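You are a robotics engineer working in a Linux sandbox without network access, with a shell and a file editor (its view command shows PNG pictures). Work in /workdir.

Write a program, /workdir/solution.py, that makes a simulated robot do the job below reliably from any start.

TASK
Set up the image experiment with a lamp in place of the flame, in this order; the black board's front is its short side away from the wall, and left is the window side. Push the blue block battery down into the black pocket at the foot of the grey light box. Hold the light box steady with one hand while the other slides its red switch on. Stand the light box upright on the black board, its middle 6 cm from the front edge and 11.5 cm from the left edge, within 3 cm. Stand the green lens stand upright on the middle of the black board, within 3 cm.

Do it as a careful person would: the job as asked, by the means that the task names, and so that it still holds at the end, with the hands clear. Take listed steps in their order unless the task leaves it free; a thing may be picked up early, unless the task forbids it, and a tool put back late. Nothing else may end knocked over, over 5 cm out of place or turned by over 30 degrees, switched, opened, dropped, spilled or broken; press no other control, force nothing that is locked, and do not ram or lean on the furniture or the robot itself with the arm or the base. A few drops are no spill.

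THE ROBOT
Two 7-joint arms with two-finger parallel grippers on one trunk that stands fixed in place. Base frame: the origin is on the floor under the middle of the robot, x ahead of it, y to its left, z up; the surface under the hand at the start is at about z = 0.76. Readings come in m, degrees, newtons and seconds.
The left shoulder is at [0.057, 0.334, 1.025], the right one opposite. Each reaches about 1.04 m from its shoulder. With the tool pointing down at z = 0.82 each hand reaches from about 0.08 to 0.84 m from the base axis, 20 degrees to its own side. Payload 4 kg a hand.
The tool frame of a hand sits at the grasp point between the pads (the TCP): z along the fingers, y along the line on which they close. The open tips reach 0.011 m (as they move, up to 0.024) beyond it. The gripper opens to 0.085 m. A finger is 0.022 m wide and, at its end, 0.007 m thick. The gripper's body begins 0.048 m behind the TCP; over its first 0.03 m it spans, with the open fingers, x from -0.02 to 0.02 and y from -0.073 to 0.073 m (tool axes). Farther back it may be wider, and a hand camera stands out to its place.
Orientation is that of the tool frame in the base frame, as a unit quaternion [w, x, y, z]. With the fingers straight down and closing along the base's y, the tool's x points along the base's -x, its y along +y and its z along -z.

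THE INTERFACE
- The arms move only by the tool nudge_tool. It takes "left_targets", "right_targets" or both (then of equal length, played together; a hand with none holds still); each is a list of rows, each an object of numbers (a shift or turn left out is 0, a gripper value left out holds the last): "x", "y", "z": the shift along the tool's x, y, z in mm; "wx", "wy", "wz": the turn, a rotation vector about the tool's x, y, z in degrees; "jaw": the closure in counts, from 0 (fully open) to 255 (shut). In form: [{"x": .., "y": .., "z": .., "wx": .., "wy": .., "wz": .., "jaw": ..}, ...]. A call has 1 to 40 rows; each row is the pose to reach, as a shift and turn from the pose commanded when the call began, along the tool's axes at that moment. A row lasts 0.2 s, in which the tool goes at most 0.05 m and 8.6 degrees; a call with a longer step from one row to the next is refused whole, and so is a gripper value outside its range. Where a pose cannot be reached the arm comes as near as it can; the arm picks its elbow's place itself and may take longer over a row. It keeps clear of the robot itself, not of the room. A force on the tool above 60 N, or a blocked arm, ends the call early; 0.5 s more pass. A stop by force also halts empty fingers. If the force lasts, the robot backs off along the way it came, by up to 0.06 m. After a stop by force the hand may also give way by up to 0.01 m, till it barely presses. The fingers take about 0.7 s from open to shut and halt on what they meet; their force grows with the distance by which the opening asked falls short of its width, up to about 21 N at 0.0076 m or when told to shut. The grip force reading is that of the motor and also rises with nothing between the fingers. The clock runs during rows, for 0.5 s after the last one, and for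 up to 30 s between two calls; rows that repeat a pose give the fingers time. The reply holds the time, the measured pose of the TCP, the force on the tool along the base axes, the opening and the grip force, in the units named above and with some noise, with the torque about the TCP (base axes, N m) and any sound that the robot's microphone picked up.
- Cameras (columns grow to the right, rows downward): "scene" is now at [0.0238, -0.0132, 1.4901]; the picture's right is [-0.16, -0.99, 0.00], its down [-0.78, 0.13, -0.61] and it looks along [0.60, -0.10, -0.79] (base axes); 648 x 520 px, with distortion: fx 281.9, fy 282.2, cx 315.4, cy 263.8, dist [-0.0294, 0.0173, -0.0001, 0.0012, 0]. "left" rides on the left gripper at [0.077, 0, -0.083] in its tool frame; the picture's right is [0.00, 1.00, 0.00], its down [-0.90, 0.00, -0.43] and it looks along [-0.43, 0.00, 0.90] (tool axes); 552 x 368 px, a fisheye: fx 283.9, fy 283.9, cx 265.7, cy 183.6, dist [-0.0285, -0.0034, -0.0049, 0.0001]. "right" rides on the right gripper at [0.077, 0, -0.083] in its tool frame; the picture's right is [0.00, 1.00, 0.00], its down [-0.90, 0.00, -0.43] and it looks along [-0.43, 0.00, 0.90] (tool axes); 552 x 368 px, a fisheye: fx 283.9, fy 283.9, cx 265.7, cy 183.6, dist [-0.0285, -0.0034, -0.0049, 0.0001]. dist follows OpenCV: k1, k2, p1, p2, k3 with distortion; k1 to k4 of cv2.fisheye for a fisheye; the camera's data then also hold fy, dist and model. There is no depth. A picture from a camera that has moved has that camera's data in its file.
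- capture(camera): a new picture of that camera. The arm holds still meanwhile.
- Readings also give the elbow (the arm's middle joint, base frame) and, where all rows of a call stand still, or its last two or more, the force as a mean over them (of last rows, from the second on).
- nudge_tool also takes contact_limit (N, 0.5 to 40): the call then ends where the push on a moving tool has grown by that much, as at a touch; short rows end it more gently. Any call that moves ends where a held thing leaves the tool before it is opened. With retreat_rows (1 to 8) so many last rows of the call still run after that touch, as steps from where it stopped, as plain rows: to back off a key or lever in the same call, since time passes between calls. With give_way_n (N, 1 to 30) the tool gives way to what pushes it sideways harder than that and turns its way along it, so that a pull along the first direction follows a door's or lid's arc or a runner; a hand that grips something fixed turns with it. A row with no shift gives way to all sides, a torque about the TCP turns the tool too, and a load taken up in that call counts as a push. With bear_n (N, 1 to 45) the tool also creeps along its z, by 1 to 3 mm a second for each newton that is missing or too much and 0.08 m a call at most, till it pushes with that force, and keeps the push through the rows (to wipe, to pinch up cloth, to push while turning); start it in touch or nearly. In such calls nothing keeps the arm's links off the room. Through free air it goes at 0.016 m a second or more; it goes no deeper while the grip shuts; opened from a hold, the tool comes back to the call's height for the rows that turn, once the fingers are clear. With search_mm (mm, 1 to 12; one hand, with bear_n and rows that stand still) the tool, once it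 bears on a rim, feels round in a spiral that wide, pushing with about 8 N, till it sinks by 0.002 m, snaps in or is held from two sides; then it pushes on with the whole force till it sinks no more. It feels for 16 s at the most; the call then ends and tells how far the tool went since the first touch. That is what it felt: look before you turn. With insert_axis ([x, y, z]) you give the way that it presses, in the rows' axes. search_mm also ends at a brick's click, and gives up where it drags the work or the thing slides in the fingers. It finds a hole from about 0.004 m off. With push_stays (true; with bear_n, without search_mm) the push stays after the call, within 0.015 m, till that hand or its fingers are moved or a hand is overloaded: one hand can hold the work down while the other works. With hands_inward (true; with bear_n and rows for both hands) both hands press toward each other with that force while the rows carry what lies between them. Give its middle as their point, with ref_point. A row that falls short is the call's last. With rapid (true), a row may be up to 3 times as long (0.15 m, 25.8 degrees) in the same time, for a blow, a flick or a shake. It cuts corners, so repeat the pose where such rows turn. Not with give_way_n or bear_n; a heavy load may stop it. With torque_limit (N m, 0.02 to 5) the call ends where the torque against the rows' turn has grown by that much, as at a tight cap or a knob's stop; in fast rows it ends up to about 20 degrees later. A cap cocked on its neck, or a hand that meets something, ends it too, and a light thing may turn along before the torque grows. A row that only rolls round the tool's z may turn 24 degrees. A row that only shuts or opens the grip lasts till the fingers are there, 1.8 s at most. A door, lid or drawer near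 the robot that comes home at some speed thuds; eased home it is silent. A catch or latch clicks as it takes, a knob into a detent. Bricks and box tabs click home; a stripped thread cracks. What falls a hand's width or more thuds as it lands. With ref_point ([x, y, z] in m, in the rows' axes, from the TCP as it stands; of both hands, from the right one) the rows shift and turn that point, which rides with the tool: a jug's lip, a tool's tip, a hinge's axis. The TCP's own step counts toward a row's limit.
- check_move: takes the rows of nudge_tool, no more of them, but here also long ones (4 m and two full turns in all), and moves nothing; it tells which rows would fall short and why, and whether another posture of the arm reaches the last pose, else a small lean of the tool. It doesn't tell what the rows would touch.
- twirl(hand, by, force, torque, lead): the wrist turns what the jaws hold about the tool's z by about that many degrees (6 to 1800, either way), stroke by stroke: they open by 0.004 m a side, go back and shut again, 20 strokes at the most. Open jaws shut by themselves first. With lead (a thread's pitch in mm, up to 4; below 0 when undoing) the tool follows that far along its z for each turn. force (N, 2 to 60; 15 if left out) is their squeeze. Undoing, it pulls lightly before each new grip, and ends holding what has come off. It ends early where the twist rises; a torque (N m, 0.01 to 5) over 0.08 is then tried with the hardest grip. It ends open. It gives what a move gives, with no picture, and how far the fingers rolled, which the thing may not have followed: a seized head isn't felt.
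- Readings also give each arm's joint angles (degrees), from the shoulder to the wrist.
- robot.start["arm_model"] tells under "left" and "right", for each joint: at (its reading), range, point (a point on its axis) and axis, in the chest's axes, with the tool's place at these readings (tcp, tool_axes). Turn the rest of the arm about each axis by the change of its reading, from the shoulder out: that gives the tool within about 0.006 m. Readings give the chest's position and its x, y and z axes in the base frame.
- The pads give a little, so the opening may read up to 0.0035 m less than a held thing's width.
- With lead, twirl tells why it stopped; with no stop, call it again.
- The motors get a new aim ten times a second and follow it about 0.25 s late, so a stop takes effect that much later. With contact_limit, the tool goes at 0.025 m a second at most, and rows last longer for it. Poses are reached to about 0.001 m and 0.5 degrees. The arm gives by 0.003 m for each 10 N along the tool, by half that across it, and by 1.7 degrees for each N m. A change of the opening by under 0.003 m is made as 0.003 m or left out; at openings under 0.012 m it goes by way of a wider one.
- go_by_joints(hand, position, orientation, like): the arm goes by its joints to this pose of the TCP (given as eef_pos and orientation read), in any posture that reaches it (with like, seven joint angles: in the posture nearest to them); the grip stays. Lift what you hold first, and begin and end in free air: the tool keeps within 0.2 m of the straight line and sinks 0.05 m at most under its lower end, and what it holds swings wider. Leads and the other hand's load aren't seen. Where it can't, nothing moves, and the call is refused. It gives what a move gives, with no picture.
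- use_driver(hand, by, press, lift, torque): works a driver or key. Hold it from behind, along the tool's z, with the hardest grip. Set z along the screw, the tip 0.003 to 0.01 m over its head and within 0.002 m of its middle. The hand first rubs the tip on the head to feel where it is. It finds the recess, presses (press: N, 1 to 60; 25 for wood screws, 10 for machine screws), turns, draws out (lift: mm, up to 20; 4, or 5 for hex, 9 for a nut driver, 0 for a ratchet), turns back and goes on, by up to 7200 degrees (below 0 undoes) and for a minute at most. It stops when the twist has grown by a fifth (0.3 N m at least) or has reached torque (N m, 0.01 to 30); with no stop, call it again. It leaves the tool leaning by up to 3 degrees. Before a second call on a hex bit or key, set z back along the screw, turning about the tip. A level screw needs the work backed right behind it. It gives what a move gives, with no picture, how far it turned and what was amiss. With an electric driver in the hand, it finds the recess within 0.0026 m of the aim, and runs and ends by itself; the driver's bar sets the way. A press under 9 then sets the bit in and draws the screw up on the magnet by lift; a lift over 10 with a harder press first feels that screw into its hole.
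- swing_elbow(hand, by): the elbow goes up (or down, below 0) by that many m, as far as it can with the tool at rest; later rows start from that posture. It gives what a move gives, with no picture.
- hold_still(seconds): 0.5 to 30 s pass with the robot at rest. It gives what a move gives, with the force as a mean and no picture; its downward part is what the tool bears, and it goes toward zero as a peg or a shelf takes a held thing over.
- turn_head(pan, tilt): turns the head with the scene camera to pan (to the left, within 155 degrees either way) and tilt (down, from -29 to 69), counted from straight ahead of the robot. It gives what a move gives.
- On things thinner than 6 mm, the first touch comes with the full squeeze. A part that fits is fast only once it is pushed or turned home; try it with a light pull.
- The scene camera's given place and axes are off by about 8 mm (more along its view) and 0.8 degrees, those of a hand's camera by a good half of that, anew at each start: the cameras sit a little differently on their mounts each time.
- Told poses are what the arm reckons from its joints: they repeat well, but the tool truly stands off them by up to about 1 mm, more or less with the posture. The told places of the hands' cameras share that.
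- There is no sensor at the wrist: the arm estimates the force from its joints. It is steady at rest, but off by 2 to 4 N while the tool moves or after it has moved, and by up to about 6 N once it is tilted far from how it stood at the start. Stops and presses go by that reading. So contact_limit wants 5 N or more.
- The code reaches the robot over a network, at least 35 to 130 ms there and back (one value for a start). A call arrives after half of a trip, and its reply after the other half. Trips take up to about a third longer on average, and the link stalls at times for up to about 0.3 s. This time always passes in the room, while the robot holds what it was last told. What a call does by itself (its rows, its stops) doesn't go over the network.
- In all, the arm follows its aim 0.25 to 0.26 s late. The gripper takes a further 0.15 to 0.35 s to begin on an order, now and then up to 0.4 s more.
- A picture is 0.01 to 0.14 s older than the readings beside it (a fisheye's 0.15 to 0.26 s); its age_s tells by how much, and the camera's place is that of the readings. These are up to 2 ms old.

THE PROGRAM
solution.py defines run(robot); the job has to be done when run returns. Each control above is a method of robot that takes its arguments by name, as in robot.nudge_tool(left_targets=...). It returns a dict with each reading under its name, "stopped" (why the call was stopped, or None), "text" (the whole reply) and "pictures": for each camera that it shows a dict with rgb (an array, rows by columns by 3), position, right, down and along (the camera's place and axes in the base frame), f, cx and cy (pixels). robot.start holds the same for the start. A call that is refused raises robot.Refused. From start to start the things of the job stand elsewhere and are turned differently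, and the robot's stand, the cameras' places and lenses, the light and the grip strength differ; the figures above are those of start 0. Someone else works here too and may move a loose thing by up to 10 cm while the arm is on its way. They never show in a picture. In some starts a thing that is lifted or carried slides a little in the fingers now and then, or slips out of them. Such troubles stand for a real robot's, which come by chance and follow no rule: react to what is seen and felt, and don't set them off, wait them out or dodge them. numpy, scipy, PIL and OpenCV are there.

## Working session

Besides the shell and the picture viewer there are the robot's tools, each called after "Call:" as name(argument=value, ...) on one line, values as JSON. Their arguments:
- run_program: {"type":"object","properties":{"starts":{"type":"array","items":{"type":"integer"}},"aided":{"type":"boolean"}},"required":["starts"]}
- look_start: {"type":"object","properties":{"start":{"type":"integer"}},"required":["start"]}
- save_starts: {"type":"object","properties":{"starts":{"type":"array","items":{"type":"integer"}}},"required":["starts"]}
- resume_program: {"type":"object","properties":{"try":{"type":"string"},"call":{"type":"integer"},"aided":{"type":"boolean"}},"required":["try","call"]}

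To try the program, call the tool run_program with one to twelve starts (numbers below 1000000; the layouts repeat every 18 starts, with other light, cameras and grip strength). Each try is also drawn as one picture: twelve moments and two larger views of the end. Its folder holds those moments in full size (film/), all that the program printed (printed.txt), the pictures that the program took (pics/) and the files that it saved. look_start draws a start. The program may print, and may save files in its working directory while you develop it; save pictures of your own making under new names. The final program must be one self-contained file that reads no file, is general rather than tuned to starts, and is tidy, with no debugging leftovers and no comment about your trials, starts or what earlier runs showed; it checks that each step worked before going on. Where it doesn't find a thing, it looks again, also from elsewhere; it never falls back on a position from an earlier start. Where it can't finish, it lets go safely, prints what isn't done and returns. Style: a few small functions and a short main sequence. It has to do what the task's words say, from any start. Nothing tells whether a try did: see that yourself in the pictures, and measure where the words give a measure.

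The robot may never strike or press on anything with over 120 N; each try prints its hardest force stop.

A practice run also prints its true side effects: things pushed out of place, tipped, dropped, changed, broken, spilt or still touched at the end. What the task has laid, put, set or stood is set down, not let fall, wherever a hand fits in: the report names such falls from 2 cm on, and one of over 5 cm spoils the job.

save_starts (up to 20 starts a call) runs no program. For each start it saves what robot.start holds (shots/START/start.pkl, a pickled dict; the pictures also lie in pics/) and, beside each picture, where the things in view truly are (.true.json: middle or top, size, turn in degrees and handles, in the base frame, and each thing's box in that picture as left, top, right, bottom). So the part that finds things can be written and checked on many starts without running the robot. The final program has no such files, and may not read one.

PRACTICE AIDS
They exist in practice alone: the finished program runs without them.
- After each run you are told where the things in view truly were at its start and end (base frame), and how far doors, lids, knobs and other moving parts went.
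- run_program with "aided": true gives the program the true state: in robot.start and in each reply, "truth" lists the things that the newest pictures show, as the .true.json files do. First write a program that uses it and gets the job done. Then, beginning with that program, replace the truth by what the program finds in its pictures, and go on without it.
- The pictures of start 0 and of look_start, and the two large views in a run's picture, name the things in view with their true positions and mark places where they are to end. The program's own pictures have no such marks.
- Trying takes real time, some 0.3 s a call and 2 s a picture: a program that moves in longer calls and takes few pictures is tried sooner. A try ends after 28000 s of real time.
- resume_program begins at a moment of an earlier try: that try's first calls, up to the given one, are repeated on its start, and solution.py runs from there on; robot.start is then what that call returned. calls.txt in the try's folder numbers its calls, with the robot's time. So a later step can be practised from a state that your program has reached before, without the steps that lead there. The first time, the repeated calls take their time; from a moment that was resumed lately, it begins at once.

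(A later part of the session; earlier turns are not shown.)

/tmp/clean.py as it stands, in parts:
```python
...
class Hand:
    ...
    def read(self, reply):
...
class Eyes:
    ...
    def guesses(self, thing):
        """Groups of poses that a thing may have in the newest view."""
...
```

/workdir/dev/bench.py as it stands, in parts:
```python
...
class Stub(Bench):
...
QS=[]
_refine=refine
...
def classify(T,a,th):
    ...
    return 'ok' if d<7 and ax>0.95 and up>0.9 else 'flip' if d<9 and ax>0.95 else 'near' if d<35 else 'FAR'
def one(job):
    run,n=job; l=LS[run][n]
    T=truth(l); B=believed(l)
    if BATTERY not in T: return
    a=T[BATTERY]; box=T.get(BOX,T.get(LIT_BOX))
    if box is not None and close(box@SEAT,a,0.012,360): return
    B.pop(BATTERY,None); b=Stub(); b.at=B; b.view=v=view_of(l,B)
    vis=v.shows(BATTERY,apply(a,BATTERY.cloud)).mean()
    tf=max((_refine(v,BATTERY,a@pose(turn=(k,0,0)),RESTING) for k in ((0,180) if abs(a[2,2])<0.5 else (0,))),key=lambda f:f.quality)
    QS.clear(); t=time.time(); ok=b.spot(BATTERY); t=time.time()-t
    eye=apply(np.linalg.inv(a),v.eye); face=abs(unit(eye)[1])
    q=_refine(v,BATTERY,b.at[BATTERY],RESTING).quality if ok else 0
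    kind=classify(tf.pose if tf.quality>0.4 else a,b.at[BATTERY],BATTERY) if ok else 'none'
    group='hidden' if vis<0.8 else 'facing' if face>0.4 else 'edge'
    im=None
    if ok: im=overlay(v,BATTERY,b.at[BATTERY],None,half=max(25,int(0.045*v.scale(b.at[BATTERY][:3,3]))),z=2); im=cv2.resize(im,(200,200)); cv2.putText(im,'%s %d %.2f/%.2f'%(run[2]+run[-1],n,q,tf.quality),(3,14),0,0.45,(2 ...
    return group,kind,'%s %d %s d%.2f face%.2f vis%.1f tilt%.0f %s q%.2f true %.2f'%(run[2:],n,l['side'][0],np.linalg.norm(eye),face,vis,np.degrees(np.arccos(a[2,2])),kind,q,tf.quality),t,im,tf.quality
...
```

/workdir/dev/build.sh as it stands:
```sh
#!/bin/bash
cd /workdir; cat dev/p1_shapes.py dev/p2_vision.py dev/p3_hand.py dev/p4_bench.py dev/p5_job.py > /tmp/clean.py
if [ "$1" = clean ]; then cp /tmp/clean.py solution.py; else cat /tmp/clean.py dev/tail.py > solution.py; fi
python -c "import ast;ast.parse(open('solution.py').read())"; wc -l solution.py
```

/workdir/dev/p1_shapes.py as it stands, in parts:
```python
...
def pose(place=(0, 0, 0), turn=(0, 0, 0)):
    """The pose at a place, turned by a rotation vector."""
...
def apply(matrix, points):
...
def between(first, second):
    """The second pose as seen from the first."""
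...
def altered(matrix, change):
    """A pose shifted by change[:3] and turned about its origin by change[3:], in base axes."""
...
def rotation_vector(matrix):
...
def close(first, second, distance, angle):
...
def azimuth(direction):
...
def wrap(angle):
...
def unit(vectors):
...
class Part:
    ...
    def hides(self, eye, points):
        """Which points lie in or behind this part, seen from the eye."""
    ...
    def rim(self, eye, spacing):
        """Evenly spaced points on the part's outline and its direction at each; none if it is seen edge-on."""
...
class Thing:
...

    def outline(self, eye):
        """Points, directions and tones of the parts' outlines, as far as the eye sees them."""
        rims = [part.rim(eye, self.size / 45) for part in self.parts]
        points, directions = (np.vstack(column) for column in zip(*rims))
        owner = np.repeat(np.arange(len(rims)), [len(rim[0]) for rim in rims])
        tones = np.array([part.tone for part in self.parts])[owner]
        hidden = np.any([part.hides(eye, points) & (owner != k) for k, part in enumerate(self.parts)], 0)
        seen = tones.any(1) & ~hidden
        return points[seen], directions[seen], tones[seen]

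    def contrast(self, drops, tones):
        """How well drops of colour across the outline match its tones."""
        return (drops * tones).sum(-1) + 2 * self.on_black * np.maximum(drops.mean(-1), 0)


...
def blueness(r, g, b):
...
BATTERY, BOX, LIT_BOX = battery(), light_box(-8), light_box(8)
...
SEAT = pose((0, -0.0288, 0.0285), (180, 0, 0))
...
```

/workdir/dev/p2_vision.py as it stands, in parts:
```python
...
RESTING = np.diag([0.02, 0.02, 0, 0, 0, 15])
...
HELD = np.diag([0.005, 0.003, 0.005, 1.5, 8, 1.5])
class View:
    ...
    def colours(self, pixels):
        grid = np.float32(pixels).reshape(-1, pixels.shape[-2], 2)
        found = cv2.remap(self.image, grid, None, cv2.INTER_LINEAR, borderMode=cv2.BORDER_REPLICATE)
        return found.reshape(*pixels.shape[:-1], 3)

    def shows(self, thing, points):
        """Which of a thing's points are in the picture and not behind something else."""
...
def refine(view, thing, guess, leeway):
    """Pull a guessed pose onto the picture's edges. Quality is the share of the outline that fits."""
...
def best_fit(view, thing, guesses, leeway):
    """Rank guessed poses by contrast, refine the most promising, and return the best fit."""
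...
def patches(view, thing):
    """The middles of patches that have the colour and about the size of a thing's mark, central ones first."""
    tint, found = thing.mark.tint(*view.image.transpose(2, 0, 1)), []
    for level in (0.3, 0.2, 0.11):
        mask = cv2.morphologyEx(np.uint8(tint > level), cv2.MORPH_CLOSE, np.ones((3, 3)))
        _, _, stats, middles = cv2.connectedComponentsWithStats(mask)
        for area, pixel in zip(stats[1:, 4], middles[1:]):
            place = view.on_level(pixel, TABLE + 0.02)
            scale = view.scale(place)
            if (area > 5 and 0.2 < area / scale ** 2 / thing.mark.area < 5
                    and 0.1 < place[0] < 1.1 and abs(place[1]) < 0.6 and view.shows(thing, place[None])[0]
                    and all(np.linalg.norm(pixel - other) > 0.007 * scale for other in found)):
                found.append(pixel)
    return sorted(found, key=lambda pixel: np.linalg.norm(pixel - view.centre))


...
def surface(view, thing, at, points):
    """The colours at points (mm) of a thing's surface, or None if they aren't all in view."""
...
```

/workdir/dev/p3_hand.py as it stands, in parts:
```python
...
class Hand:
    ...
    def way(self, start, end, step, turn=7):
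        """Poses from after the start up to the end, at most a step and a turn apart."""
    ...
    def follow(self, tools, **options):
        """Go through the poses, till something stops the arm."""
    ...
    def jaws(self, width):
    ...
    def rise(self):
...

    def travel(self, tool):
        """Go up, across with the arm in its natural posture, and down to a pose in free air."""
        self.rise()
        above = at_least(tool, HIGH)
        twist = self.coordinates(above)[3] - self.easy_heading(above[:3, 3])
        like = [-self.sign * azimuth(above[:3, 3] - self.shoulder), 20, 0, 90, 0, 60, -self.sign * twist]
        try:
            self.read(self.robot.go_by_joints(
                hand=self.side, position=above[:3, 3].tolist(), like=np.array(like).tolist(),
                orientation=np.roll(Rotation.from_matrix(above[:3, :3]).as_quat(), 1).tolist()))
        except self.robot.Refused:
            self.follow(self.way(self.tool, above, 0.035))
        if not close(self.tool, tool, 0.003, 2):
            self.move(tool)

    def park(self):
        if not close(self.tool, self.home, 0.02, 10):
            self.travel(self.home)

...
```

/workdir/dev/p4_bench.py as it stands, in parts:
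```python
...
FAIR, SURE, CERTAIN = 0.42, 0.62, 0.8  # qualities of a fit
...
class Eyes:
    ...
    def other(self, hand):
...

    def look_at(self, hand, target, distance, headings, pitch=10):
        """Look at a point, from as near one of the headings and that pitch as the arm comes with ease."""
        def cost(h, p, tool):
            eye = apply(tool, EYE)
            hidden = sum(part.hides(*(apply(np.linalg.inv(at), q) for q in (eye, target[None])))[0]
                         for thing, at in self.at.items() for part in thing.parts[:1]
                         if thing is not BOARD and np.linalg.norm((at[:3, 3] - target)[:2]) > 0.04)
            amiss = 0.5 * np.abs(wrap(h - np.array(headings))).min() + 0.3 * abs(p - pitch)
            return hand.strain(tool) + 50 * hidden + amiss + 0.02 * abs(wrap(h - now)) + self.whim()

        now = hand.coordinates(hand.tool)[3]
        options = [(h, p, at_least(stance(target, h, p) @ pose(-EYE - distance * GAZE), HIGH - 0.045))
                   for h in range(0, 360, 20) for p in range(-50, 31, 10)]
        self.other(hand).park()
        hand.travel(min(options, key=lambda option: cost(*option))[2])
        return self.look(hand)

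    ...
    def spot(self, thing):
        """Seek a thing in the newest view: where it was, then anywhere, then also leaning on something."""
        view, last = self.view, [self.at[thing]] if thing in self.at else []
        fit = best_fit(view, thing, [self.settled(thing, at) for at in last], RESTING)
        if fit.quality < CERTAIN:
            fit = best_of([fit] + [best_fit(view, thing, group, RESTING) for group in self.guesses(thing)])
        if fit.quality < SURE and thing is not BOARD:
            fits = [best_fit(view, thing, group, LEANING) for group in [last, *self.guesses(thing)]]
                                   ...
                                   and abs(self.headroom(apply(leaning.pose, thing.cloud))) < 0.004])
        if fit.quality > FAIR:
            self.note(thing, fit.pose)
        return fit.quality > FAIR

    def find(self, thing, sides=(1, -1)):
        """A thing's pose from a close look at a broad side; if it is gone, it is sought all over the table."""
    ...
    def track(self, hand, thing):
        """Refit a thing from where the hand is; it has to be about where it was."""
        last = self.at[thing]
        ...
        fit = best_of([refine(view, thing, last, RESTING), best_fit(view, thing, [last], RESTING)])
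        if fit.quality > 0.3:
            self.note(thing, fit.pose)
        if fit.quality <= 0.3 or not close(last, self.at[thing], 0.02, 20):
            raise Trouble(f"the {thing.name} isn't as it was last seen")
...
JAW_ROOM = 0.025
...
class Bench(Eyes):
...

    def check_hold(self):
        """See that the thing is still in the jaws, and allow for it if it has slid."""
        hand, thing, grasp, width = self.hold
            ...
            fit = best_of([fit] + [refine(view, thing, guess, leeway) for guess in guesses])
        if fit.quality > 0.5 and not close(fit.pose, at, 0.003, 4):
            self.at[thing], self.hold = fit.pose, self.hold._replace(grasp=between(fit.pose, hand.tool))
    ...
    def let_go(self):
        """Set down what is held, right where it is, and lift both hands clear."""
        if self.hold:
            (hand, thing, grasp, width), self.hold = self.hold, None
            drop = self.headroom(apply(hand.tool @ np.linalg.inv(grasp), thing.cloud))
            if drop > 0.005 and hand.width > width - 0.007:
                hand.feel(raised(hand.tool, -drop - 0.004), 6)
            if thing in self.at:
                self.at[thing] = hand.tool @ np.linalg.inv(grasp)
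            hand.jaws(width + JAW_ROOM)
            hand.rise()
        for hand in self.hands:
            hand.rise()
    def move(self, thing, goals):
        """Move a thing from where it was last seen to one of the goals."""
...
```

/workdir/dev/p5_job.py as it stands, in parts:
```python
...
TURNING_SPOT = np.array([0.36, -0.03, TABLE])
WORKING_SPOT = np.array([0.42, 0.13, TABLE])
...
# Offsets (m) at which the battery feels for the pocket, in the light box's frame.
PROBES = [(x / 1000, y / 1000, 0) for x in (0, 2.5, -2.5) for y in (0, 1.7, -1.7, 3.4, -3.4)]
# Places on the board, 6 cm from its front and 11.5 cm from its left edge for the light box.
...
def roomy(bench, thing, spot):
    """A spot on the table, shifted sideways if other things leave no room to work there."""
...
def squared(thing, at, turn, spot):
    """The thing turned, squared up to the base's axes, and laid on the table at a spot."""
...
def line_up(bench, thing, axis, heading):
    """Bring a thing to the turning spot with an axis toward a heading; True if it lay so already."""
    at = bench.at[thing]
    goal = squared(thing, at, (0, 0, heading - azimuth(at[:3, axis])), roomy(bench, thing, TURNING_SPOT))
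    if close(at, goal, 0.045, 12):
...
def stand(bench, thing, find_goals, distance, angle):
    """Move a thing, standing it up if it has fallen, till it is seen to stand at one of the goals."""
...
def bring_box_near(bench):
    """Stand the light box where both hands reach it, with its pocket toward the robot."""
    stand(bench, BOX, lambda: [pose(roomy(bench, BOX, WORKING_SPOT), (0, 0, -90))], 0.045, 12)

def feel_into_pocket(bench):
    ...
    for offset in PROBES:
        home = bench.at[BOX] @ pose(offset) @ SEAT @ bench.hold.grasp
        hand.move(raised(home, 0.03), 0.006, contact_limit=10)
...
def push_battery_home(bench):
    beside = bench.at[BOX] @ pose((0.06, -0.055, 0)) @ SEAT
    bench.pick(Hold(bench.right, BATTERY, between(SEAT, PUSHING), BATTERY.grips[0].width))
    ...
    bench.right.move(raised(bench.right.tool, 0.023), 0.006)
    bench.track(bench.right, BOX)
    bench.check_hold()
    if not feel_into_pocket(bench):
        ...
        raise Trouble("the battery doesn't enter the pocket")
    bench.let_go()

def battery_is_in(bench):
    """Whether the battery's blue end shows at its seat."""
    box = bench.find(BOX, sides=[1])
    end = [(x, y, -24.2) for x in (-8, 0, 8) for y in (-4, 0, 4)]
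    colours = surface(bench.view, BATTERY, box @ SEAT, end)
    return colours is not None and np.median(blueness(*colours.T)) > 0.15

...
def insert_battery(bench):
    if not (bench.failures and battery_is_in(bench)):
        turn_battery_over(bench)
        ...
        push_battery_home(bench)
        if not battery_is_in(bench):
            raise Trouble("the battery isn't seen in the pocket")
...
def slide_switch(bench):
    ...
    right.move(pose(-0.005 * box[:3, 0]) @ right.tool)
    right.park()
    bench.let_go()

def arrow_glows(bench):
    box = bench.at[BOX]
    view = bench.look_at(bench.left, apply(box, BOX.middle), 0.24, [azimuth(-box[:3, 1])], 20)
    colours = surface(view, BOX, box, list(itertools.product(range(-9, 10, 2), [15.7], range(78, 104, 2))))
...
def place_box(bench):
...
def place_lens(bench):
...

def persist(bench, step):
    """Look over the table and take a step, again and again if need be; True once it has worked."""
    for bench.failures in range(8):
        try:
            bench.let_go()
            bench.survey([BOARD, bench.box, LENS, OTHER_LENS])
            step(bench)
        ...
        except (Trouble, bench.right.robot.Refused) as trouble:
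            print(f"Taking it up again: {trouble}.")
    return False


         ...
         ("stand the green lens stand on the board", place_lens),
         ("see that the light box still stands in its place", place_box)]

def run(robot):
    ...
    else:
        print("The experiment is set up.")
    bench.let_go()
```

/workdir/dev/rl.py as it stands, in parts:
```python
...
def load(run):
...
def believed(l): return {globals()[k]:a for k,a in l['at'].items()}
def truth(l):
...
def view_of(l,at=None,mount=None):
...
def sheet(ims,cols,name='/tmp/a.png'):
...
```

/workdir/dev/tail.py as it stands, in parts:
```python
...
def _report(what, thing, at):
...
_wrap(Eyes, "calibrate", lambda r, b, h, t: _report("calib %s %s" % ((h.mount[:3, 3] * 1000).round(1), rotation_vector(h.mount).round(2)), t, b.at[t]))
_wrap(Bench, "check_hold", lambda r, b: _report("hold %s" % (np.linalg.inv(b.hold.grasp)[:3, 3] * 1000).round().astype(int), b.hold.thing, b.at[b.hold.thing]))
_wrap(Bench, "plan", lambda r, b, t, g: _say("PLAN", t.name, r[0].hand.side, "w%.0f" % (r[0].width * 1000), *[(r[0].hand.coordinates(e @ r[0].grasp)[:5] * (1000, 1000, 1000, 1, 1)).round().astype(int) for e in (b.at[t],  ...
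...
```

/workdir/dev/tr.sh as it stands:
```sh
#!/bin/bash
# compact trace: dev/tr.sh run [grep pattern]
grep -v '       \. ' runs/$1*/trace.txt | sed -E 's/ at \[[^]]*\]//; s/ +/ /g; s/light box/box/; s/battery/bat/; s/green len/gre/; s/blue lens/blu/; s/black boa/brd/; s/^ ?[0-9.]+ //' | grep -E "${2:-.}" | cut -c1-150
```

View /tmp/a.png

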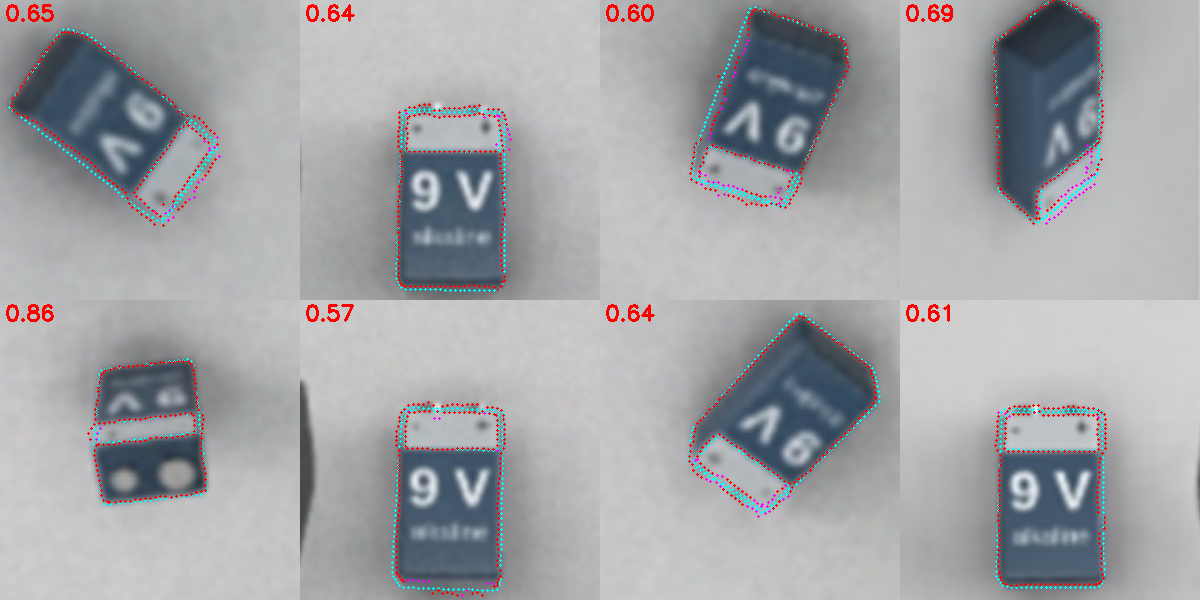

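```bash
cd /workdir; python - <<'E'
p='dev/p1_shapes.py'; s=open(p).read()
old=s[s.index('    def outline(self, eye):'):s.index('    def contrast(')]
new='''    def outline(self, eye):
        """Points, directions and tones of the parts' outlines, as far as the eye sees them and tells them apart."""
        rims = [part.rim(eye, self.size / 45) for part in self.parts]
        points, directions = (np.vstack(column) for column in zip(*rims))
        owner = np.repeat(np.arange(len(rims)), [len(rim[0]) for rim in rims])
        tones = np.array([part.tone for part in self.parts])[owner]
        hidden = np.any([part.hides(eye, points) & (owner != k) for k, part in enumerate(self.parts)], 0)
        seen, rays = tones.any(1) & ~hidden, unit(points - eye)
        merged = (rays @ rays.T > np.cos(0.01)) & (np.abs(directions @ directions.T) > 0.7) & (owner[:, None] != owner)
        seen &= ~merged[:, seen].any(1)
        return points[seen], directions[seen], tones[seen]

'''
s=s.replace(old,new)
open(p,'w').write(s)
E
dev/build.sh
cat > dev/margin.py <<'E'
src=open('dev/bench.py').read(); exec(src[:src.index('def one(')])
def one(job):
    run,n=job; l=LS[run][n]
    T=truth(l); B=believed(l)
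    if BATTERY not in T: return
    a=T[BATTERY]; box=T.get(BOX,T.get(LIT_BOX))
    if box is not None and close(box@SEAT,a,0.012,360): return
    B.pop(BATTERY,None); b=Stub(); b.at=B; b.view=v=view_of(l,B)
    eye=apply(np.linalg.inv(a),v.eye); face=abs(unit(eye)[1])
    if v.shows(BATTERY,apply(a,BATTERY.cloud)).mean()<0.95 or face<0.4 or not 0.17<np.linalg.norm(eye)<0.36: return
    tf=max((_refine(v,BATTERY,a@pose(turn=(k,0,0)),RESTING) for k in ((0,180) if abs(a[2,2])<0.5 else (0,))),key=lambda f:f.quality)
    QS.clear()
    for g in b.guesses(BATTERY): best_fit(v,BATTERY,g,RESTING)
    K=[(classify(tf.pose,f.pose,BATTERY),f.quality) for f in QS]
    best=lambda k:max([q for c,q in K if c==k],default=0)
    obl=np.degrees(np.arccos(unit(v.eye-a[:3,3])[2]))
    return '%s %d d%.2f obl%.0f tilt%.0f true %.2f ok %.2f flip %.2f near %.2f'%(run[2]+run[-1],n,np.linalg.norm(eye),obl,np.degrees(np.arccos(a[2,2])),tf.quality,best('ok'),best('flip'),best('near')),best('ok')-max(best('flip'),best('near')),tf.quality
LS={run:load(run) for run in sys.argv[1:]}
jobs=[(run,n) for run,L in LS.items() for n,l in L.items() if 'file' in l and not l['hold'] and np.abs(l['mount']-np.eye(4)).max()>0]
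with Pool(2) as P: R=[r for r in P.map(one,jobs,1) if r]
R.sort(key=lambda r:r[1]); print(len(R),np.round([r[1] for r in R],2)); print(np.sort(np.round([r[2] for r in R],2)))
for r in R[:14]: print(r[0])
E
python dev/margin.py 011_start0 012_start0 012_start1
```

```text
1153 solution.py
36 [-0.6  -0.    0.04  0.09  0.1   0.1   0.11  0.11  0.15  0.15  0.15  0.16
  0.17  0.18  0.19  0.2   0.2   0.21  0.21  0.21  0.22  0.22  0.22  0.22
  0.23  0.24  0.24  0.25  0.25  0.26  0.27  0.27  0.28  0.3   0.33  0.43]
[0.57 0.58 0.64 0.68 0.71 0.73 0.73 0.75 0.76 0.76 0.76 0.77 0.77 0.81
 0.81 0.86 0.86 0.86 0.86 0.87 0.87 0.89 0.9  0.9  0.91 0.91 0.91 0.91
 0.91 0.92 0.92 0.92 0.93 0.94 0.94 0.96]
10 63 d0.21 obl15 tilt90 true 0.58 ok 0.00 flip 0.57 near 0.60
10 54 d0.21 obl15 tilt90 true 0.57 ok 0.58 flip 0.58 near 0.58
20 55 d0.22 obl15 tilt90 true 0.68 ok 0.69 flip 0.64 near 0.62
20 34 d0.22 obl14 tilt90 true 0.73 ok 0.75 flip 0.65 near 0.62
20 48 d0.22 obl15 tilt90 true 0.71 ok 0.72 flip 0.62 near 0.61
20 47 d0.33 obl24 tilt90 true 0.77 ok 0.78 flip 0.55 near 0.68
20 33 d0.34 obl24 tilt90 true 0.76 ok 0.77 flip 0.55 near 0.66
21 48 d0.26 obl28 tilt0 true 0.86 ok 0.85 flip 0.64 near 0.74
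20 16 d0.27 obl28 tilt0 true 0.91 ok 0.91 flip 0.67 near 0.76
20 27 d0.28 obl26 tilt90 true 0.87 ok 0.88 flip 0.00 near 0.73
21 38 d0.21 obl11 tilt90 true 0.75 ok 0.77 flip 0.00 near 0.61
21 63 d0.21 obl14 tilt90 true 0.64 ok 0.66 flip 0.00 near 0.50
20 37 d0.33 obl23 tilt90 true 0.91 ok 0.91 flip 0.00 near 0.73
20 21 d0.27 obl28 tilt0 true 0.90 ok 0.90 flip 0.68 near 0.72
```

```bash
cd /workdir; cat > dev/regress.py <<'E'
exec(open('dev/rl.py').read())
import collections
S=collections.defaultdict(list)
for run in sys.argv[1:]:
    for n,l in load(run).items():
        if 'file' not in l or np.abs(l['mount']-np.eye(4)).max()==0: continue
        T=truth(l); v=view_of(l,T)
        for th,a in T.items():
            if l['hold'] and l['hold'][0]==th.name or th is BATTERY: continue
            if v.shows(th,apply(a,th.cloud)).mean()<0.7: continue
            d=np.linalg.norm(apply(a,th.middle)-v.eye)
            if d>0.6: continue
            f=refine(v,th,altered(a,np.array([0.002,-0.002,0,0,0,2])),RESTING)
            S[th.name+(' lit' if th is LIT_BOX else '')+(' onboard' if a[2,3]>0.77 else '')+(' near' if d<0.36 else ' far')].append((f.quality,1000*np.linalg.norm(f.pose[:2,3]-a[:2,3]),np.linalg.norm(rotation_vector(between(a,f.pose)))))
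for k,v in sorted(S.items()):
    v=np.array(v); print('%-34s'%k,len(v),'q',np.percentile(v[:,0],[0,10,50]).round(2),'mm',np.percentile(v[:,1],[50,90,100]).round(1),'deg',np.percentile(v[:,2],[50,90,100]).round(1))
E
python dev/regress.py 012_start0 012_start1
```

```text
black board far                    27 q [0.56 0.6  0.74] mm [2.1 2.9 3.4] deg [0.3 0.6 0.7]
blue lens stand far                19 q [0.7  0.83 0.87] mm [ 1.   1.8 19.4] deg [0.4 1.1 1.4]
blue lens stand near               14 q [0.64 0.67 0.76] mm [1.1 2.4 2.6] deg [0.3 0.7 0.7]
green lens stand far               39 q [0.77 0.81 0.84] mm [1.1 2.8 5.2] deg [0.8 1.1 1.5]
green lens stand near              17 q [0.61 0.69 0.8 ] mm [1.5 2.1 2.8] deg [0.4 0.9 1.2]
green lens stand onboard far       7 q [0.68 0.7  0.74] mm [1.9 2.7 2.8] deg [0.5 0.9 1. ]
green lens stand onboard near      2 q [0.74 0.75 0.77] mm [1.7 2.2 2.3] deg [0.5 0.5 0.5]
light box far                      10 q [0.84 0.85 0.86] mm [1.2 3.9 3.9] deg [0.5 0.7 0.7]
light box lit far                  2 q [0.89 0.89 0.89] mm [2.  3.  3.3] deg [0.2 0.3 0.4]
light box lit near                 6 q [0.8  0.8  0.83] mm [1.4 2.  2. ] deg [0.4 0.8 0.9]
light box lit onboard far          10 q [0.51 0.51 0.63] mm [1.5 3.1 3.1] deg [0.5 1.3 1.5]
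light box lit onboard near         15 q [0.54 0.58 0.72] mm [2.3 3.3 3.6] deg [0.2 0.5 0.6]
light box near                     35 q [0.54 0.63 0.78] mm [1.6 2.8 3.7] deg [0.3 0.6 1.1]
```

```bash
cd /workdir; cat > /tmp/t.py <<'E'
exec(open('dev/rl.py').read())
for run in ('011_start0','012_start0','012_start1'):
    out={True:[],False:[]}
    for n,l in load(run).items():
        if 'file' not in l or np.abs(l['mount']-np.eye(4)).max()==0: continue
        if l['hold'] and l['hold'][0]=='battery': continue
        T=truth(l); th=BOX if BOX in T else LIT_BOX
        if th not in T: continue
        box=T[th]; inn=BATTERY in T and close(box@SEAT,T[BATTERY],0.012,360); T.pop(BATTERY,None)
        v=view_of(l,T); eye=apply(np.linalg.inv(box@SEAT),v.eye)
        if np.linalg.norm(eye)>0.4 or unit(eye)[1]<0.2: continue
        f=refine(v,th,box,RESTING)
        end = [(x, y, -24.2) for x in (-8, 0, 8) for y in (-4, 0, 4)]
        c=surface(v,BATTERY,f.pose@SEAT,end)
        if c is None: continue
        out[bool(inn)].append('%d:%.2f/%.2f'%(n,np.median(blueness(*c.T)),refine(v,BATTERY,f.pose@SEAT,np.diag([.001,.001,.001,1,1,1])).quality))
    for k in out: print(run,k,' '.join(out[k]))
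E
python /tmp/t.py
```

```text
011_start0 True 
011_start0 False 55:0.05/0.37 56:0.11/0.41 62:0.04/0.48
012_start0 True 62:0.26/0.55 63:0.27/0.50 64:0.27/0.49 70:0.27/0.50 72:0.25/0.51 82:0.30/0.42 83:0.29/0.40 84:0.24/0.55 95:0.29/0.39 96:0.27/0.40
012_start0 False 27:0.00/0.14 28:0.10/0.55 36:0.04/0.43 37:0.06/0.47 38:0.10/0.36 51:0.11/0.51 52:0.04/0.44 53:0.03/0.28 54:0.05/0.46
012_start1 True 70:0.26/0.42 71:0.27/0.47 72:0.25/0.34 78:0.28/0.49 80:0.25/0.52 92:0.29/0.36 93:0.28/0.42 94:0.23/0.23 106:0.28/0.43 107:0.29/0.38 108:0.29/0.36
012_start1 False 10:0.12/0.46 22:0.12/0.43 36:0.12/0.43 41:0.12/0.41 55:0.12/0.45
```

```bash
cd /workdir; dev/tr.sh 012_start0 'calib|hold|track|CHECK' | sed -n '1,3p;18,28p'; dev/tr.sh 012_start1 'calib'; grep -n -A48 'track pic 60 \|track pic 68 ' runs/012_start1/trace.txt | head -8 | cut -c1-170; cat > /tmp/t.py <<'E'
exec(open('dev/rl.py').read())
ims=[]
for run in ('011_start0','012_start0','012_start1'):
    for n,l in load(run).items():
        if 'file' not in l or not (l['hold'] and l['hold'][0]=='battery'): continue
        T=truth(l)
        if BOX not in T or BATTERY not in T or T[BATTERY][2,2]>-0.95 or np.linalg.norm((T[BOX]@SEAT-T[BATTERY])[:2,3])>0.1: continue
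        B=believed(l); v=view_of(l); tool=l['tools'][1][0]
        kin=tool@np.linalg.inv(l['hold'][1])
        fb=refine(v,BOX,B[BOX],RESTING); ft=refine(v,BATTERY,kin,np.kron(np.eye(2),tool[:3,:3])@HELD)
        e=lambda a,t:((a-t)[:3,3]*1000).round(1)
        print(run[2:],n,'box',e(fb.pose,T[BOX]),'q%.2f'%fb.quality,'kin',e(kin,T[BATTERY]),'fit',e(ft.pose,T[BATTERY]),'q%.2f'%ft.quality, 'yaw err %.1f'%wrap(azimuth(fb.pose[:3,0])-azimuth(T[BOX][:3,0])))
        im=np.uint8(np.clip(v.image*200,0,255))
        for th,f in((BOX,fb),(BATTERY,ft)):
            for p in v.outline(th,f.pose)[1]: cv2.circle(im,tuple(p.round().astype(int).tolist()),0,(255,255,0),-1)
        ims.append(im)
sheet([ims[-1],ims[-5]],2)
E
python /tmp/t.py
```

```text
#26 calib [-0.8 0.3 -8.5] [0.38 0.08 0.13] pic 7 q0.93 gre yaw -42 tilt 0 ERR [-1 1 0] y1 t0
#50 calib [-2.8 -2. -3.5] [-0.68 0.55 -0.15] pic 13 q0.87 box yaw -120 tilt 0 ERR [-1 2 0] y0 t0
#50 ==== STEP calibrate_cameras True failures 0 real 57 s cpu 10
#149 TROUBLE in track the bat isn't as it was last seen q0.00
#156 CHECK bat_is_in False
#172 track pic 41 q0.74 bat yaw -90 tilt 90 ERR [-1 1 0] y1 t0
#176 track pic 42 q0.80 bat yaw -90 tilt 90 ERR [-1 1 0] y1 t0
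#180 hold [ 6 0 18] pic 43 q0.77 bat yaw -90 tilt 90 ERR [-1 0 0] y1 t-0
#183 hold [ 6 0 18] pic 44 q0.75 bat yaw -91 tilt 90 ERR [-1 0 0] y0 t-0
#186 hold [ 6 0 18] pic 45 q0.77 bat yaw -90 tilt 90 ERR [-2 0 0] y-0 t-0
#202 track pic 48 q0.65 bat yaw -90 tilt 90 ERR [0 1 0] y-0 t0
#206 track pic 49 q0.74 bat yaw -90 tilt 90 ERR [0 1 0] y-0 t0
#210 hold [ 4 0 33] pic 50 q0.82 bat yaw -91 tilt 90 ERR [0 0 1] y-1 t0
#219 CHECK bat_is_in False
#32 calib [ 3.8 -1.8 -0.4] [0.3 0.31 0. ] pic 9 q0.94 gre yaw 90 tilt 0 ERR [1 0 0] y-0 t0
#56 calib [-2.6 -2.2 -7.7] [-0.19 -0.06 0.02] pic 15 q0.88 box yaw -101 tilt 0 ERR [ 0 -1 0] y-1 t0
#56 ==== STEP calibrate_cameras True failures 0 real 69 s cpu 11
253:498.5 #283 track pic 68 q0.59 light box at [408 130 818] yaw -90 tilt 0 ERR [1 0 0] y-0 t0
254-499.7 #285 hold [ 1  0 34] pic 69 q0.74 battery at [338  69 819] yaw -90 tilt 180 ERR [2 0 0] y0 t1
255-503.5 #286       . nu r [376.3 130.  848.8] h-0 p31 w26.2 [1.3, 1.9, 1.7] [72 40  2 96 44 41 76] 
256-505.9 #287       . nu r [376.3 130.  831.8] h-0 p31 w26.2 [1.7, 2.3, 1.8] [74 42  5 97 45 39 74] 
257-508.4 #288       . nu r [376.3 130.4 818.6] h-0 p31 w26.2 [0.4, -0.4, 10.7] [75 44  6 98 46 37 71] 
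258-508.4 #288 CHECK feel_into_pocket True
259-510.2 #289       . nu r [376.  130.3 818.6] h-0 p31 w51.3 [0.9, 1.3, 2.1] [75 44  6 98 46 37 71] 
260-512.1 #290       . nu r [377.  130.2 984.4] h-0 p31 w51.3 [1.9, 1.4, 0.4] [69 30 -3 87 37 58 90] 
1_start0 67 box [-3.9 -1.1 -6.2] q0.00 kin [ 2.4  1.5 -3. ] fit [ 2.9  1.2 -4.1] q0.91 yaw err -0.5
1_start0 68 box [-3.9 -1.1 -6.2] q0.00 kin [ 2.6  1.6 -2.6] fit [-3.7  2.3  0.7] q0.76 yaw err -0.5
1_start0 69 box [-3.9 -1.1 -6.2] q0.00 kin [-3.4  1.9  1.7] fit [-11.8   2.9   6.8] q0.55 yaw err -0.5
2_start0 59 box [-1.9  1.   0. ] q0.00 kin [-1.2 -0.2  0.3] fit [-1.1  0.4 -0.3] q0.63 yaw err 0.6
2_start0 60 box [-1.9  1.8  0. ] q0.61 kin [-0.8  0.3 -0.3] fit [-1.1  1.  -0.4] q0.66 yaw err 0.2
2_start0 61 box [-2.   1.8  0. ] q0.59 kin [-0.7  0.4 -0.2] fit [-1.4  1.  -0.3] q0.65 yaw err 0.2
2_start1 67 box [ 0.8 -0.5  0. ] q0.00 kin [-1.5  0.1  1.4] fit [ 1.8 -0.1 -0.2] q0.75 yaw err 0.2
2_start1 68 box [ 0.7 -0.5  0. ] q0.59 kin [ 1.7  0.2 -0. ] fit [ 2.1  0.2 -0.6] q0.78 yaw err -0.4
2_start1 69 box [ 1.  -0.3  0. ] q0.57 kin [ 1.7  0.2 -0.1] fit [ 2.2  0.2 -0.6] q0.78 yaw err -0.3
```

View /tmp/a.png

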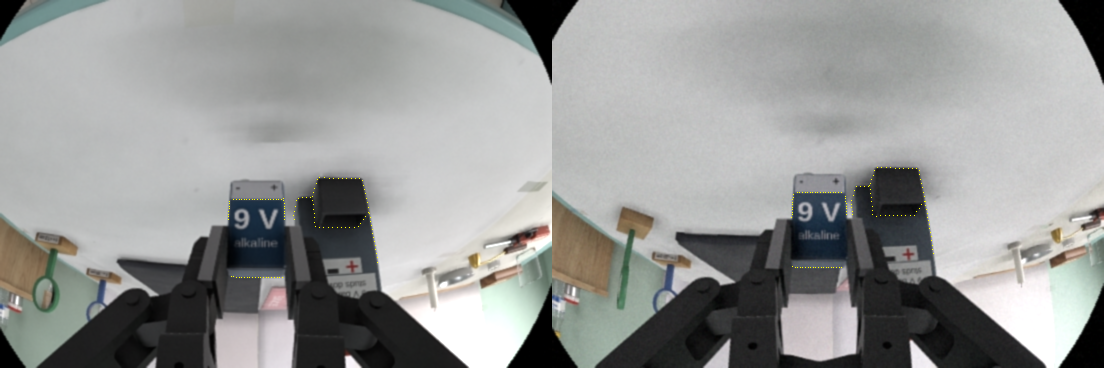

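```bash
cd /workdir; python - <<'E'
def sub(p,pairs):
    s=open(p).read()
    for a,b in pairs:
        assert a in s,(p,a)
        s=s.replace(a,b)
    open(p,'w').write(s)
sub('dev/p2_vision.py',[
('''    """The middles of patches that have the colour and about the size of a thing's mark, central ones first."""''','''    """Pixels at the middle of patches that have the colour and about the size of a thing's mark."""'''),
("    return sorted(found, key=lambda pixel: np.linalg.norm(pixel - view.centre))\n","    return found\n"),
("if (area > 5 and 0.2 <","if (area > 5 and thing.size * scale > 30 and 0.2 <")])
sub('dev/p3_hand.py',[
('''    def travel(self, tool):
        """Go up, across with the arm in its natural posture, and down to a pose in free air."""
''','''    def cross(self, tool):
        """Go up, and across to above a pose, with the arm in its natural posture."""
'''),
('''            self.follow(self.way(self.tool, above, 0.035))
        if not close''','''            self.follow(self.way(self.tool, above, 0.035))

    def travel(self, tool):
        self.cross(tool)
        if not close'''),
("            self.travel(self.home)","            self.cross(self.home)")])
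sub('dev/p4_bench.py',[
("def look_at(self, hand, target, distance, headings, pitch=10):","def look_at(self, hand, target, distance, headings, pitch=20):"),
("        if fit.quality > 0.3:\n","        if fit.quality > FAIR:\n"),
("if fit.quality <= 0.3 or","if fit.quality <= FAIR or"),
('''    def check_hold(self):
        """See that the thing is still in the jaws, and allow for it if it has slid."""''','''    def check_hold(self, play=0.003):
        """See that the thing is still in the jaws, and allow for it if it has slid by more than the play."""'''),
("not close(fit.pose, at, 0.003, 4)","not close(fit.pose, at, play, 4)"),
('''            (hand, thing, grasp, width), self.hold = self.hold, None
''','''            (hand, thing, grasp, width), self.hold = self.hold, None
            self.other(hand).park()
'''),
('''            if thing in self.at:
                self.at[thing] = hand.tool @ np.linalg.inv(grasp)
            hand.jaws(width + JAW_ROOM)
            hand.rise()
''','''            self.at[thing] = hand.tool @ np.linalg.inv(grasp)
            hand.jaws(width + JAW_ROOM)
'''),
])
sub('dev/p5_job.py',[
("PROBES = [(x / 1000, y / 1000, 0) for x in (0, 2.5, -2.5) for y in (0, 1.7, -1.7, 3.4, -3.4)]","PROBES = sorted(((0.002 * i, 0.0015 * k, 0) for i in range(-2, 3) for k in range(-2, 3)), key=np.linalg.norm)[:17]"),
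('''    at = bench.at[thing]
    bench.move(thing, [squared(thing, at, (0, -90, 0), apply(at, thing.middle))])''','''    bench.move(thing, [squared(thing, bench.at[thing], (0, -90, 0), roomy(bench, thing, TURNING_SPOT))])'''),
("    stand(bench, BOX, lambda: [pose(roomy(bench, BOX, WORKING_SPOT), (0, 0, -90))], 0.045, 12)","    stand(bench, bench.box, lambda: [pose(roomy(bench, bench.box, WORKING_SPOT), (0, 0, -90))], 0.045, 12)"),
("home = bench.at[BOX] @","home = bench.at[bench.box] @"),
("beside = bench.at[BOX] @","beside = bench.at[bench.box] @"),
("    bench.track(bench.right, BOX)\n    bench.check_hold()","    bench.track(bench.right, bench.box)\n    bench.check_hold(play=0)"),
("box = bench.find(BOX, sides=[1])","box = bench.find(bench.box, sides=[1])"),
("np.median(blueness(*colours.T)) > 0.15","np.median(blueness(*colours.T)) > 0.18"),
("    if not (bench.failures and battery_is_in(bench)):","    if not battery_is_in(bench):"),
("    right.park()\n    bench.let_go()","    bench.let_go()"),
("[azimuth(-box[:3, 1])], 20)","[azimuth(-box[:3, 1])])"),
('''def persist(''','''def check_all(bench):
    """Go over the work once more, and put right what has been upset."""
    insert_battery(bench)
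    place_box(bench)
    place_lens(bench)


def persist('''),
("range(8):\n        try:\n            bench.let_go()\n","range(12):\n        try:\n"),
('''            print(f"Taking it up again: {trouble}.")
''','''            print(f"Taking it up again: {trouble}.")
            bench.let_go()
'''),
('''("see that the light box still stands in its place", place_box)]''','''("see that everything is still in its place", check_all)]'''),
('''        print("The experiment is set up.")
    bench.let_go()''','''        print("The experiment is set up.")
    for hand in bench.hands:
        hand.park()'''),
])
sub('dev/tail.py',[('lambda r, b: _report("hold','lambda r, b, *a: _report("hold')])
E
dev/build.sh; python dev/bench.py 012_start0 012_start1; cat dev/tplan.py | head -30
```

```text
1161 solution.py
Counter({('facing', 'ok'): 47, ('hidden', 'none'): 9, ('edge', 'ok'): 8, ('edge', 'flip'): 3, ('hidden', 'ok'): 1, ('facing', 'near'): 1}) mean time 1.6
2_start1 40 r d0.38 face1.00 vis0.9 tilt90 near q0.95 true 0.87
true q facing [0.64 0.69 0.77 0.87 0.91]
import sys,pickle,json,time,glob,types
exec(open('/tmp/clean.py').read())
LN='medium-focus convex lens stand'
def true_pose(t):
    n=t['name']; c=np.array(t['centre']); R=pose(turn=(0,0,t['yaw']))
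    if n=='block battery': return pose(c)@R
    if n=='light box': return pose(c)@R@pose((0,0.0135,-0.058))
    if n=='base board': return pose(c-[0,0,0.0075],(0,0,t['yaw']%180-90))
    return pose(c)@R@pose((0,0,-0.06))
def layout(k):
    T={}
    for f in glob.glob(f'shots/{k}/pics/*.true.json'):
        d=json.load(open(f)); d=d if isinstance(d,list) else d.get('things',d)
        for t in d: T[t['name']]=t
    return {th:true_pose(T[n]) for n,th in (('block battery',BATTERY),('light box',BOX),(LN,LENS),('concave lens stand',OTHER_LENS),('base board',BOARD)) if n in T}
def bench_of(k):
    r=types.SimpleNamespace(start=pickle.load(open(f'shots/{k}/start.pkl','rb')))
    b=Bench(r); b.at=layout(k); b.at.setdefault(OTHER_LENS,b.at[BOARD]@pose((-0.09,-0.206,0),(0,0,90))); return b
def dry(b,thing,goals):
    t0=time.time(); hold,goal=b.plan(thing,goals); h=hold.hand
    b.hold=hold; h.tool=b.skimming(b.at[thing]@hold.grasp); st=b.route(goal)
    tools=[b.skimming(t) for leg in zip([h.tool]+st,st) for t in h.way(*leg,0.005)]; o=b.others(thing)
    g=min(min(gap(gripper(hold.width)+CAMERA_AND_WRIST,t,o),gap(thing.parts,t@np.linalg.inv(hold.grasp),o)) for t in tools[::2])
    c=[h.coordinates(e@hold.grasp) for e in (b.at[thing],goal)]
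    s='%s %s w%.0f h%.0f>%.0f p%.0f gap%.0f str%.0f'%(thing.name[:3],h.side[0],hold.width*1000,c[0][3],c[1][3],c[0][4],g*1000,max(map(h.strain,tools)))+' n%d'%len(st)
    b.at[thing]=goal; b.hold=None; return s
if __name__=='__main__':
  for k in range(18):
    b=bench_of(k); out=[]; t0=time.time()
    if len(b.at)<5: print(k,'missing',[t.name for t in (BATTERY,BOX,LENS,OTHER_LENS,BOARD) if t not in b.at])
```

Call:
run_program(starts=[2,3,4,5], aided=true)

```text
start 2: the program ran to its end; ended at 738 s after 415 calls; force stops 0; side effects: none; picture: runs/013_start2/film.png
truly, at the start (base frame, m): block battery middle [0.485, -0.113, 0.784], turned 119.0 degrees; light box battery well top [0.549, 0.122, 0.764], turned -21.0 degrees; light box middle [0.555, 0.136, 0.818], turned -21.0 degrees; light box switch middle [0.553, 0.154, 0.882], slid to 0.0 (shut 0.0, open 0.016); base board middle [0.813, -0.044, 0.768], turned -92.0 degrees; medium-focus convex lens stand middle [0.554, -0.242, 0.82], turned -158.0 degrees
truly, at the end (base frame, m): block battery middle [0.634, -0.042, 0.804], turned -92.0 degrees; light box battery well top [0.635, -0.043, 0.78], turned -92.0 degrees; light box middle [0.65, -0.043, 0.833], turned -92.0 degrees; light box switch middle [0.667, -0.051, 0.897], slid to 0.016 (shut 0.0, open 0.016); base board middle [0.813, -0.044, 0.768], turned -92.0 degrees; medium-focus convex lens stand middle [0.814, -0.044, 0.835], turned -91.0 degrees; lighter trigger middle [0.538, 0.566, 0.77], slid to -0.0 (shut 0.0, open 0.008); gas lighter middle [0.543, 0.551, 0.77], turned -90.0 degrees; candle middle [0.68, 0.39, 0.804], turned -70.0 degrees
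truly, parts that move: light box switch slides from 0 (shut) to 16 (open) mm: 0 at the start, 0 to 16 on the way, 16 at the end; lighter trigger slides from 0 (shut) to 8 (open) mm: -0 at the start, -0 to -0 on the way, -0 at the end; lens slit turns from 55 (shut) to 0 (open) degrees: 55 at the start, 55 to 55 on the way, 55 at the end
Taking it up again: the battery isn't as it was last seen.
The experiment is set up.

start 3: the program ran to its end; ended at 836 s after 508 calls; force stops 0; side effects: none; picture: runs/013_start3/film.png
truly, at the start (base frame, m): block battery middle [0.438, 0.127, 0.784], turned -28.0 degrees; light box battery well top [0.546, 0.204, 0.764], turned -79.0 degrees; light box middle [0.561, 0.207, 0.818], turned -79.0 degrees; light box switch middle [0.576, 0.218, 0.882], slid to 0.0 (shut 0.0, open 0.016); base board middle [0.789, -0.062, 0.768], turned 93.0 degrees; medium-focus convex lens stand middle [0.55, -0.25, 0.82], turned -90.0 degrees
truly, at the end (base frame, m): block battery middle [0.609, -0.076, 0.804], turned -87.0 degrees; light box battery well top [0.61, -0.076, 0.78], turned -87.0 degrees; light box middle [0.625, -0.075, 0.833], turned -87.0 degrees; light box switch middle [0.642, -0.082, 0.897], slid to 0.016 (shut 0.0, open 0.016); base board middle [0.789, -0.062, 0.768], turned 93.0 degrees; medium-focus convex lens stand middle [0.79, -0.061, 0.835], turned -86.0 degrees; lighter trigger middle [0.538, 0.566, 0.77], slid to -0.0 (shut 0.0, open 0.008); gas lighter middle [0.543, 0.551, 0.77], turned -90.0 degrees; candle middle [0.68, 0.39, 0.804], turned -70.0 degrees
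truly, parts that move: light box switch slides from 0 (shut) to 16 (open) mm: 0 at the start, 0 to 16 on the way, 16 at the end; lighter trigger slides from 0 (shut) to 8 (open) mm: -0 at the start, -0 to -0 on the way, -0 at the end; lens slit turns from 55 (shut) to 0 (open) degrees: 55 at the start, 55 to 55 on the way, 55 at the end
Taking it up again: the battery doesn't enter the pocket.
The experiment is set up.

start 4: the program ran to its end; ended at 893 s after 530 calls; force stops 0; side effects: none; picture: runs/013_start4/film.png
truly, at the start (base frame, m): block battery middle [0.285, -0.01, 0.784], turned 37.0 degrees; light box battery well top [0.522, 0.097, 0.764], turned -115.0 degrees; light box middle [0.535, 0.091, 0.818], turned -115.0 degrees; light box switch middle [0.553, 0.091, 0.882], slid to 0.0 (shut 0.0, open 0.016); base board middle [0.813, -0.044, 0.768], turned -92.0 degrees; medium-focus convex lens stand middle [0.541, -0.27, 0.82], turned -25.0 degrees
truly, at the end (base frame, m): block battery middle [0.637, -0.042, 0.804], turned -92.0 degrees; light box battery well top [0.635, -0.043, 0.78], turned -92.0 degrees; light box middle [0.65, -0.043, 0.833], turned -92.0 degrees; light box switch middle [0.666, -0.052, 0.897], slid to 0.016 (shut 0.0, open 0.016); base board middle [0.813, -0.044, 0.768], turned -92.0 degrees; medium-focus convex lens stand middle [0.812, -0.044, 0.835], turned -92.0 degrees; lighter trigger middle [0.538, 0.566, 0.77], slid to -0.0 (shut 0.0, open 0.008); gas lighter middle [0.543, 0.551, 0.77], turned -90.0 degrees; candle middle [0.68, 0.39, 0.804], turned -70.0 degrees
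truly, parts that move: light box switch slides from 0 (shut) to 16 (open) mm: 0 at the start, 0 to 16 on the way, 16 at the end; lighter trigger slides from 0 (shut) to 8 (open) mm: -0 at the start, -0 to -0 on the way, -0 at the end; lens slit turns from 55 (shut) to 0 (open) degrees: 55 at the start, 55 to 55 on the way, 55 at the end
Taking it up again: the battery isn't as it was last seen.
Taking it up again: the right hand didn't arrive (stopped in row 12 (right hand): the held thing left the tool; the commanded pose is now the measured one).
The experiment is set up.

start 5: the program ran to its end; ended at 969 s after 477 calls; force stops 0; side effects: none; picture: runs/013_start5/film.png
truly, at the start (base frame, m): block battery middle [0.503, 0.07, 0.784], turned 180.0 degrees; light box battery well top [0.546, 0.262, 0.764], turned -152.0 degrees; light box middle [0.553, 0.249, 0.818], turned -152.0 degrees; light box switch middle [0.568, 0.238, 0.882], slid to 0.0 (shut 0.0, open 0.016); base board middle [0.813, 0.006, 0.768], turned -92.0 degrees; medium-focus convex lens stand middle [0.561, -0.171, 0.82], turned 123.0 degrees; candle middle [0.68, 0.44, 0.804], turned -70.0 degrees; lighter trigger middle [0.538, 0.616, 0.77], slid to -0.0 (shut 0.0, open 0.008); gas lighter middle [0.543, 0.601, 0.77], turned -90.0 degrees
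truly, at the end (base frame, m): block battery middle [0.635, 0.007, 0.804], turned -91.0 degrees; light box battery well top [0.635, 0.006, 0.78], turned -91.0 degrees; light box middle [0.65, 0.005, 0.833], turned -91.0 degrees; light box switch middle [0.666, -0.003, 0.897], slid to 0.016 (shut 0.0, open 0.016); base board middle [0.813, 0.006, 0.768], turned -92.0 degrees; medium-focus convex lens stand middle [0.814, 0.011, 0.835], turned 89.0 degrees; gas lighter middle [0.543, 0.601, 0.77], turned -90.0 degrees; candle middle [0.68, 0.44, 0.804], turned -70.0 degrees
truly, parts that move: light box switch slides from 0 (shut) to 16 (open) mm: 0 at the start, 0 to 16 on the way, 16 at the end; lighter trigger slides from 0 (shut) to 8 (open) mm: -0 at the start, -0 to -0 on the way, -0 at the end; lens slit turns from 55 (shut) to 0 (open) degrees: 55 at the start, 55 to 55 on the way, 55 at the end
Taking it up again: the right hand didn't arrive (out of reach).
Taking it up again: the right hand didn't arrive (out of reach).
Taking it up again: row 1 steps farther than a row can; nothing moved.
Taking it up again: row 1 steps farther than a row can; nothing moved.
The experiment is set up.
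```

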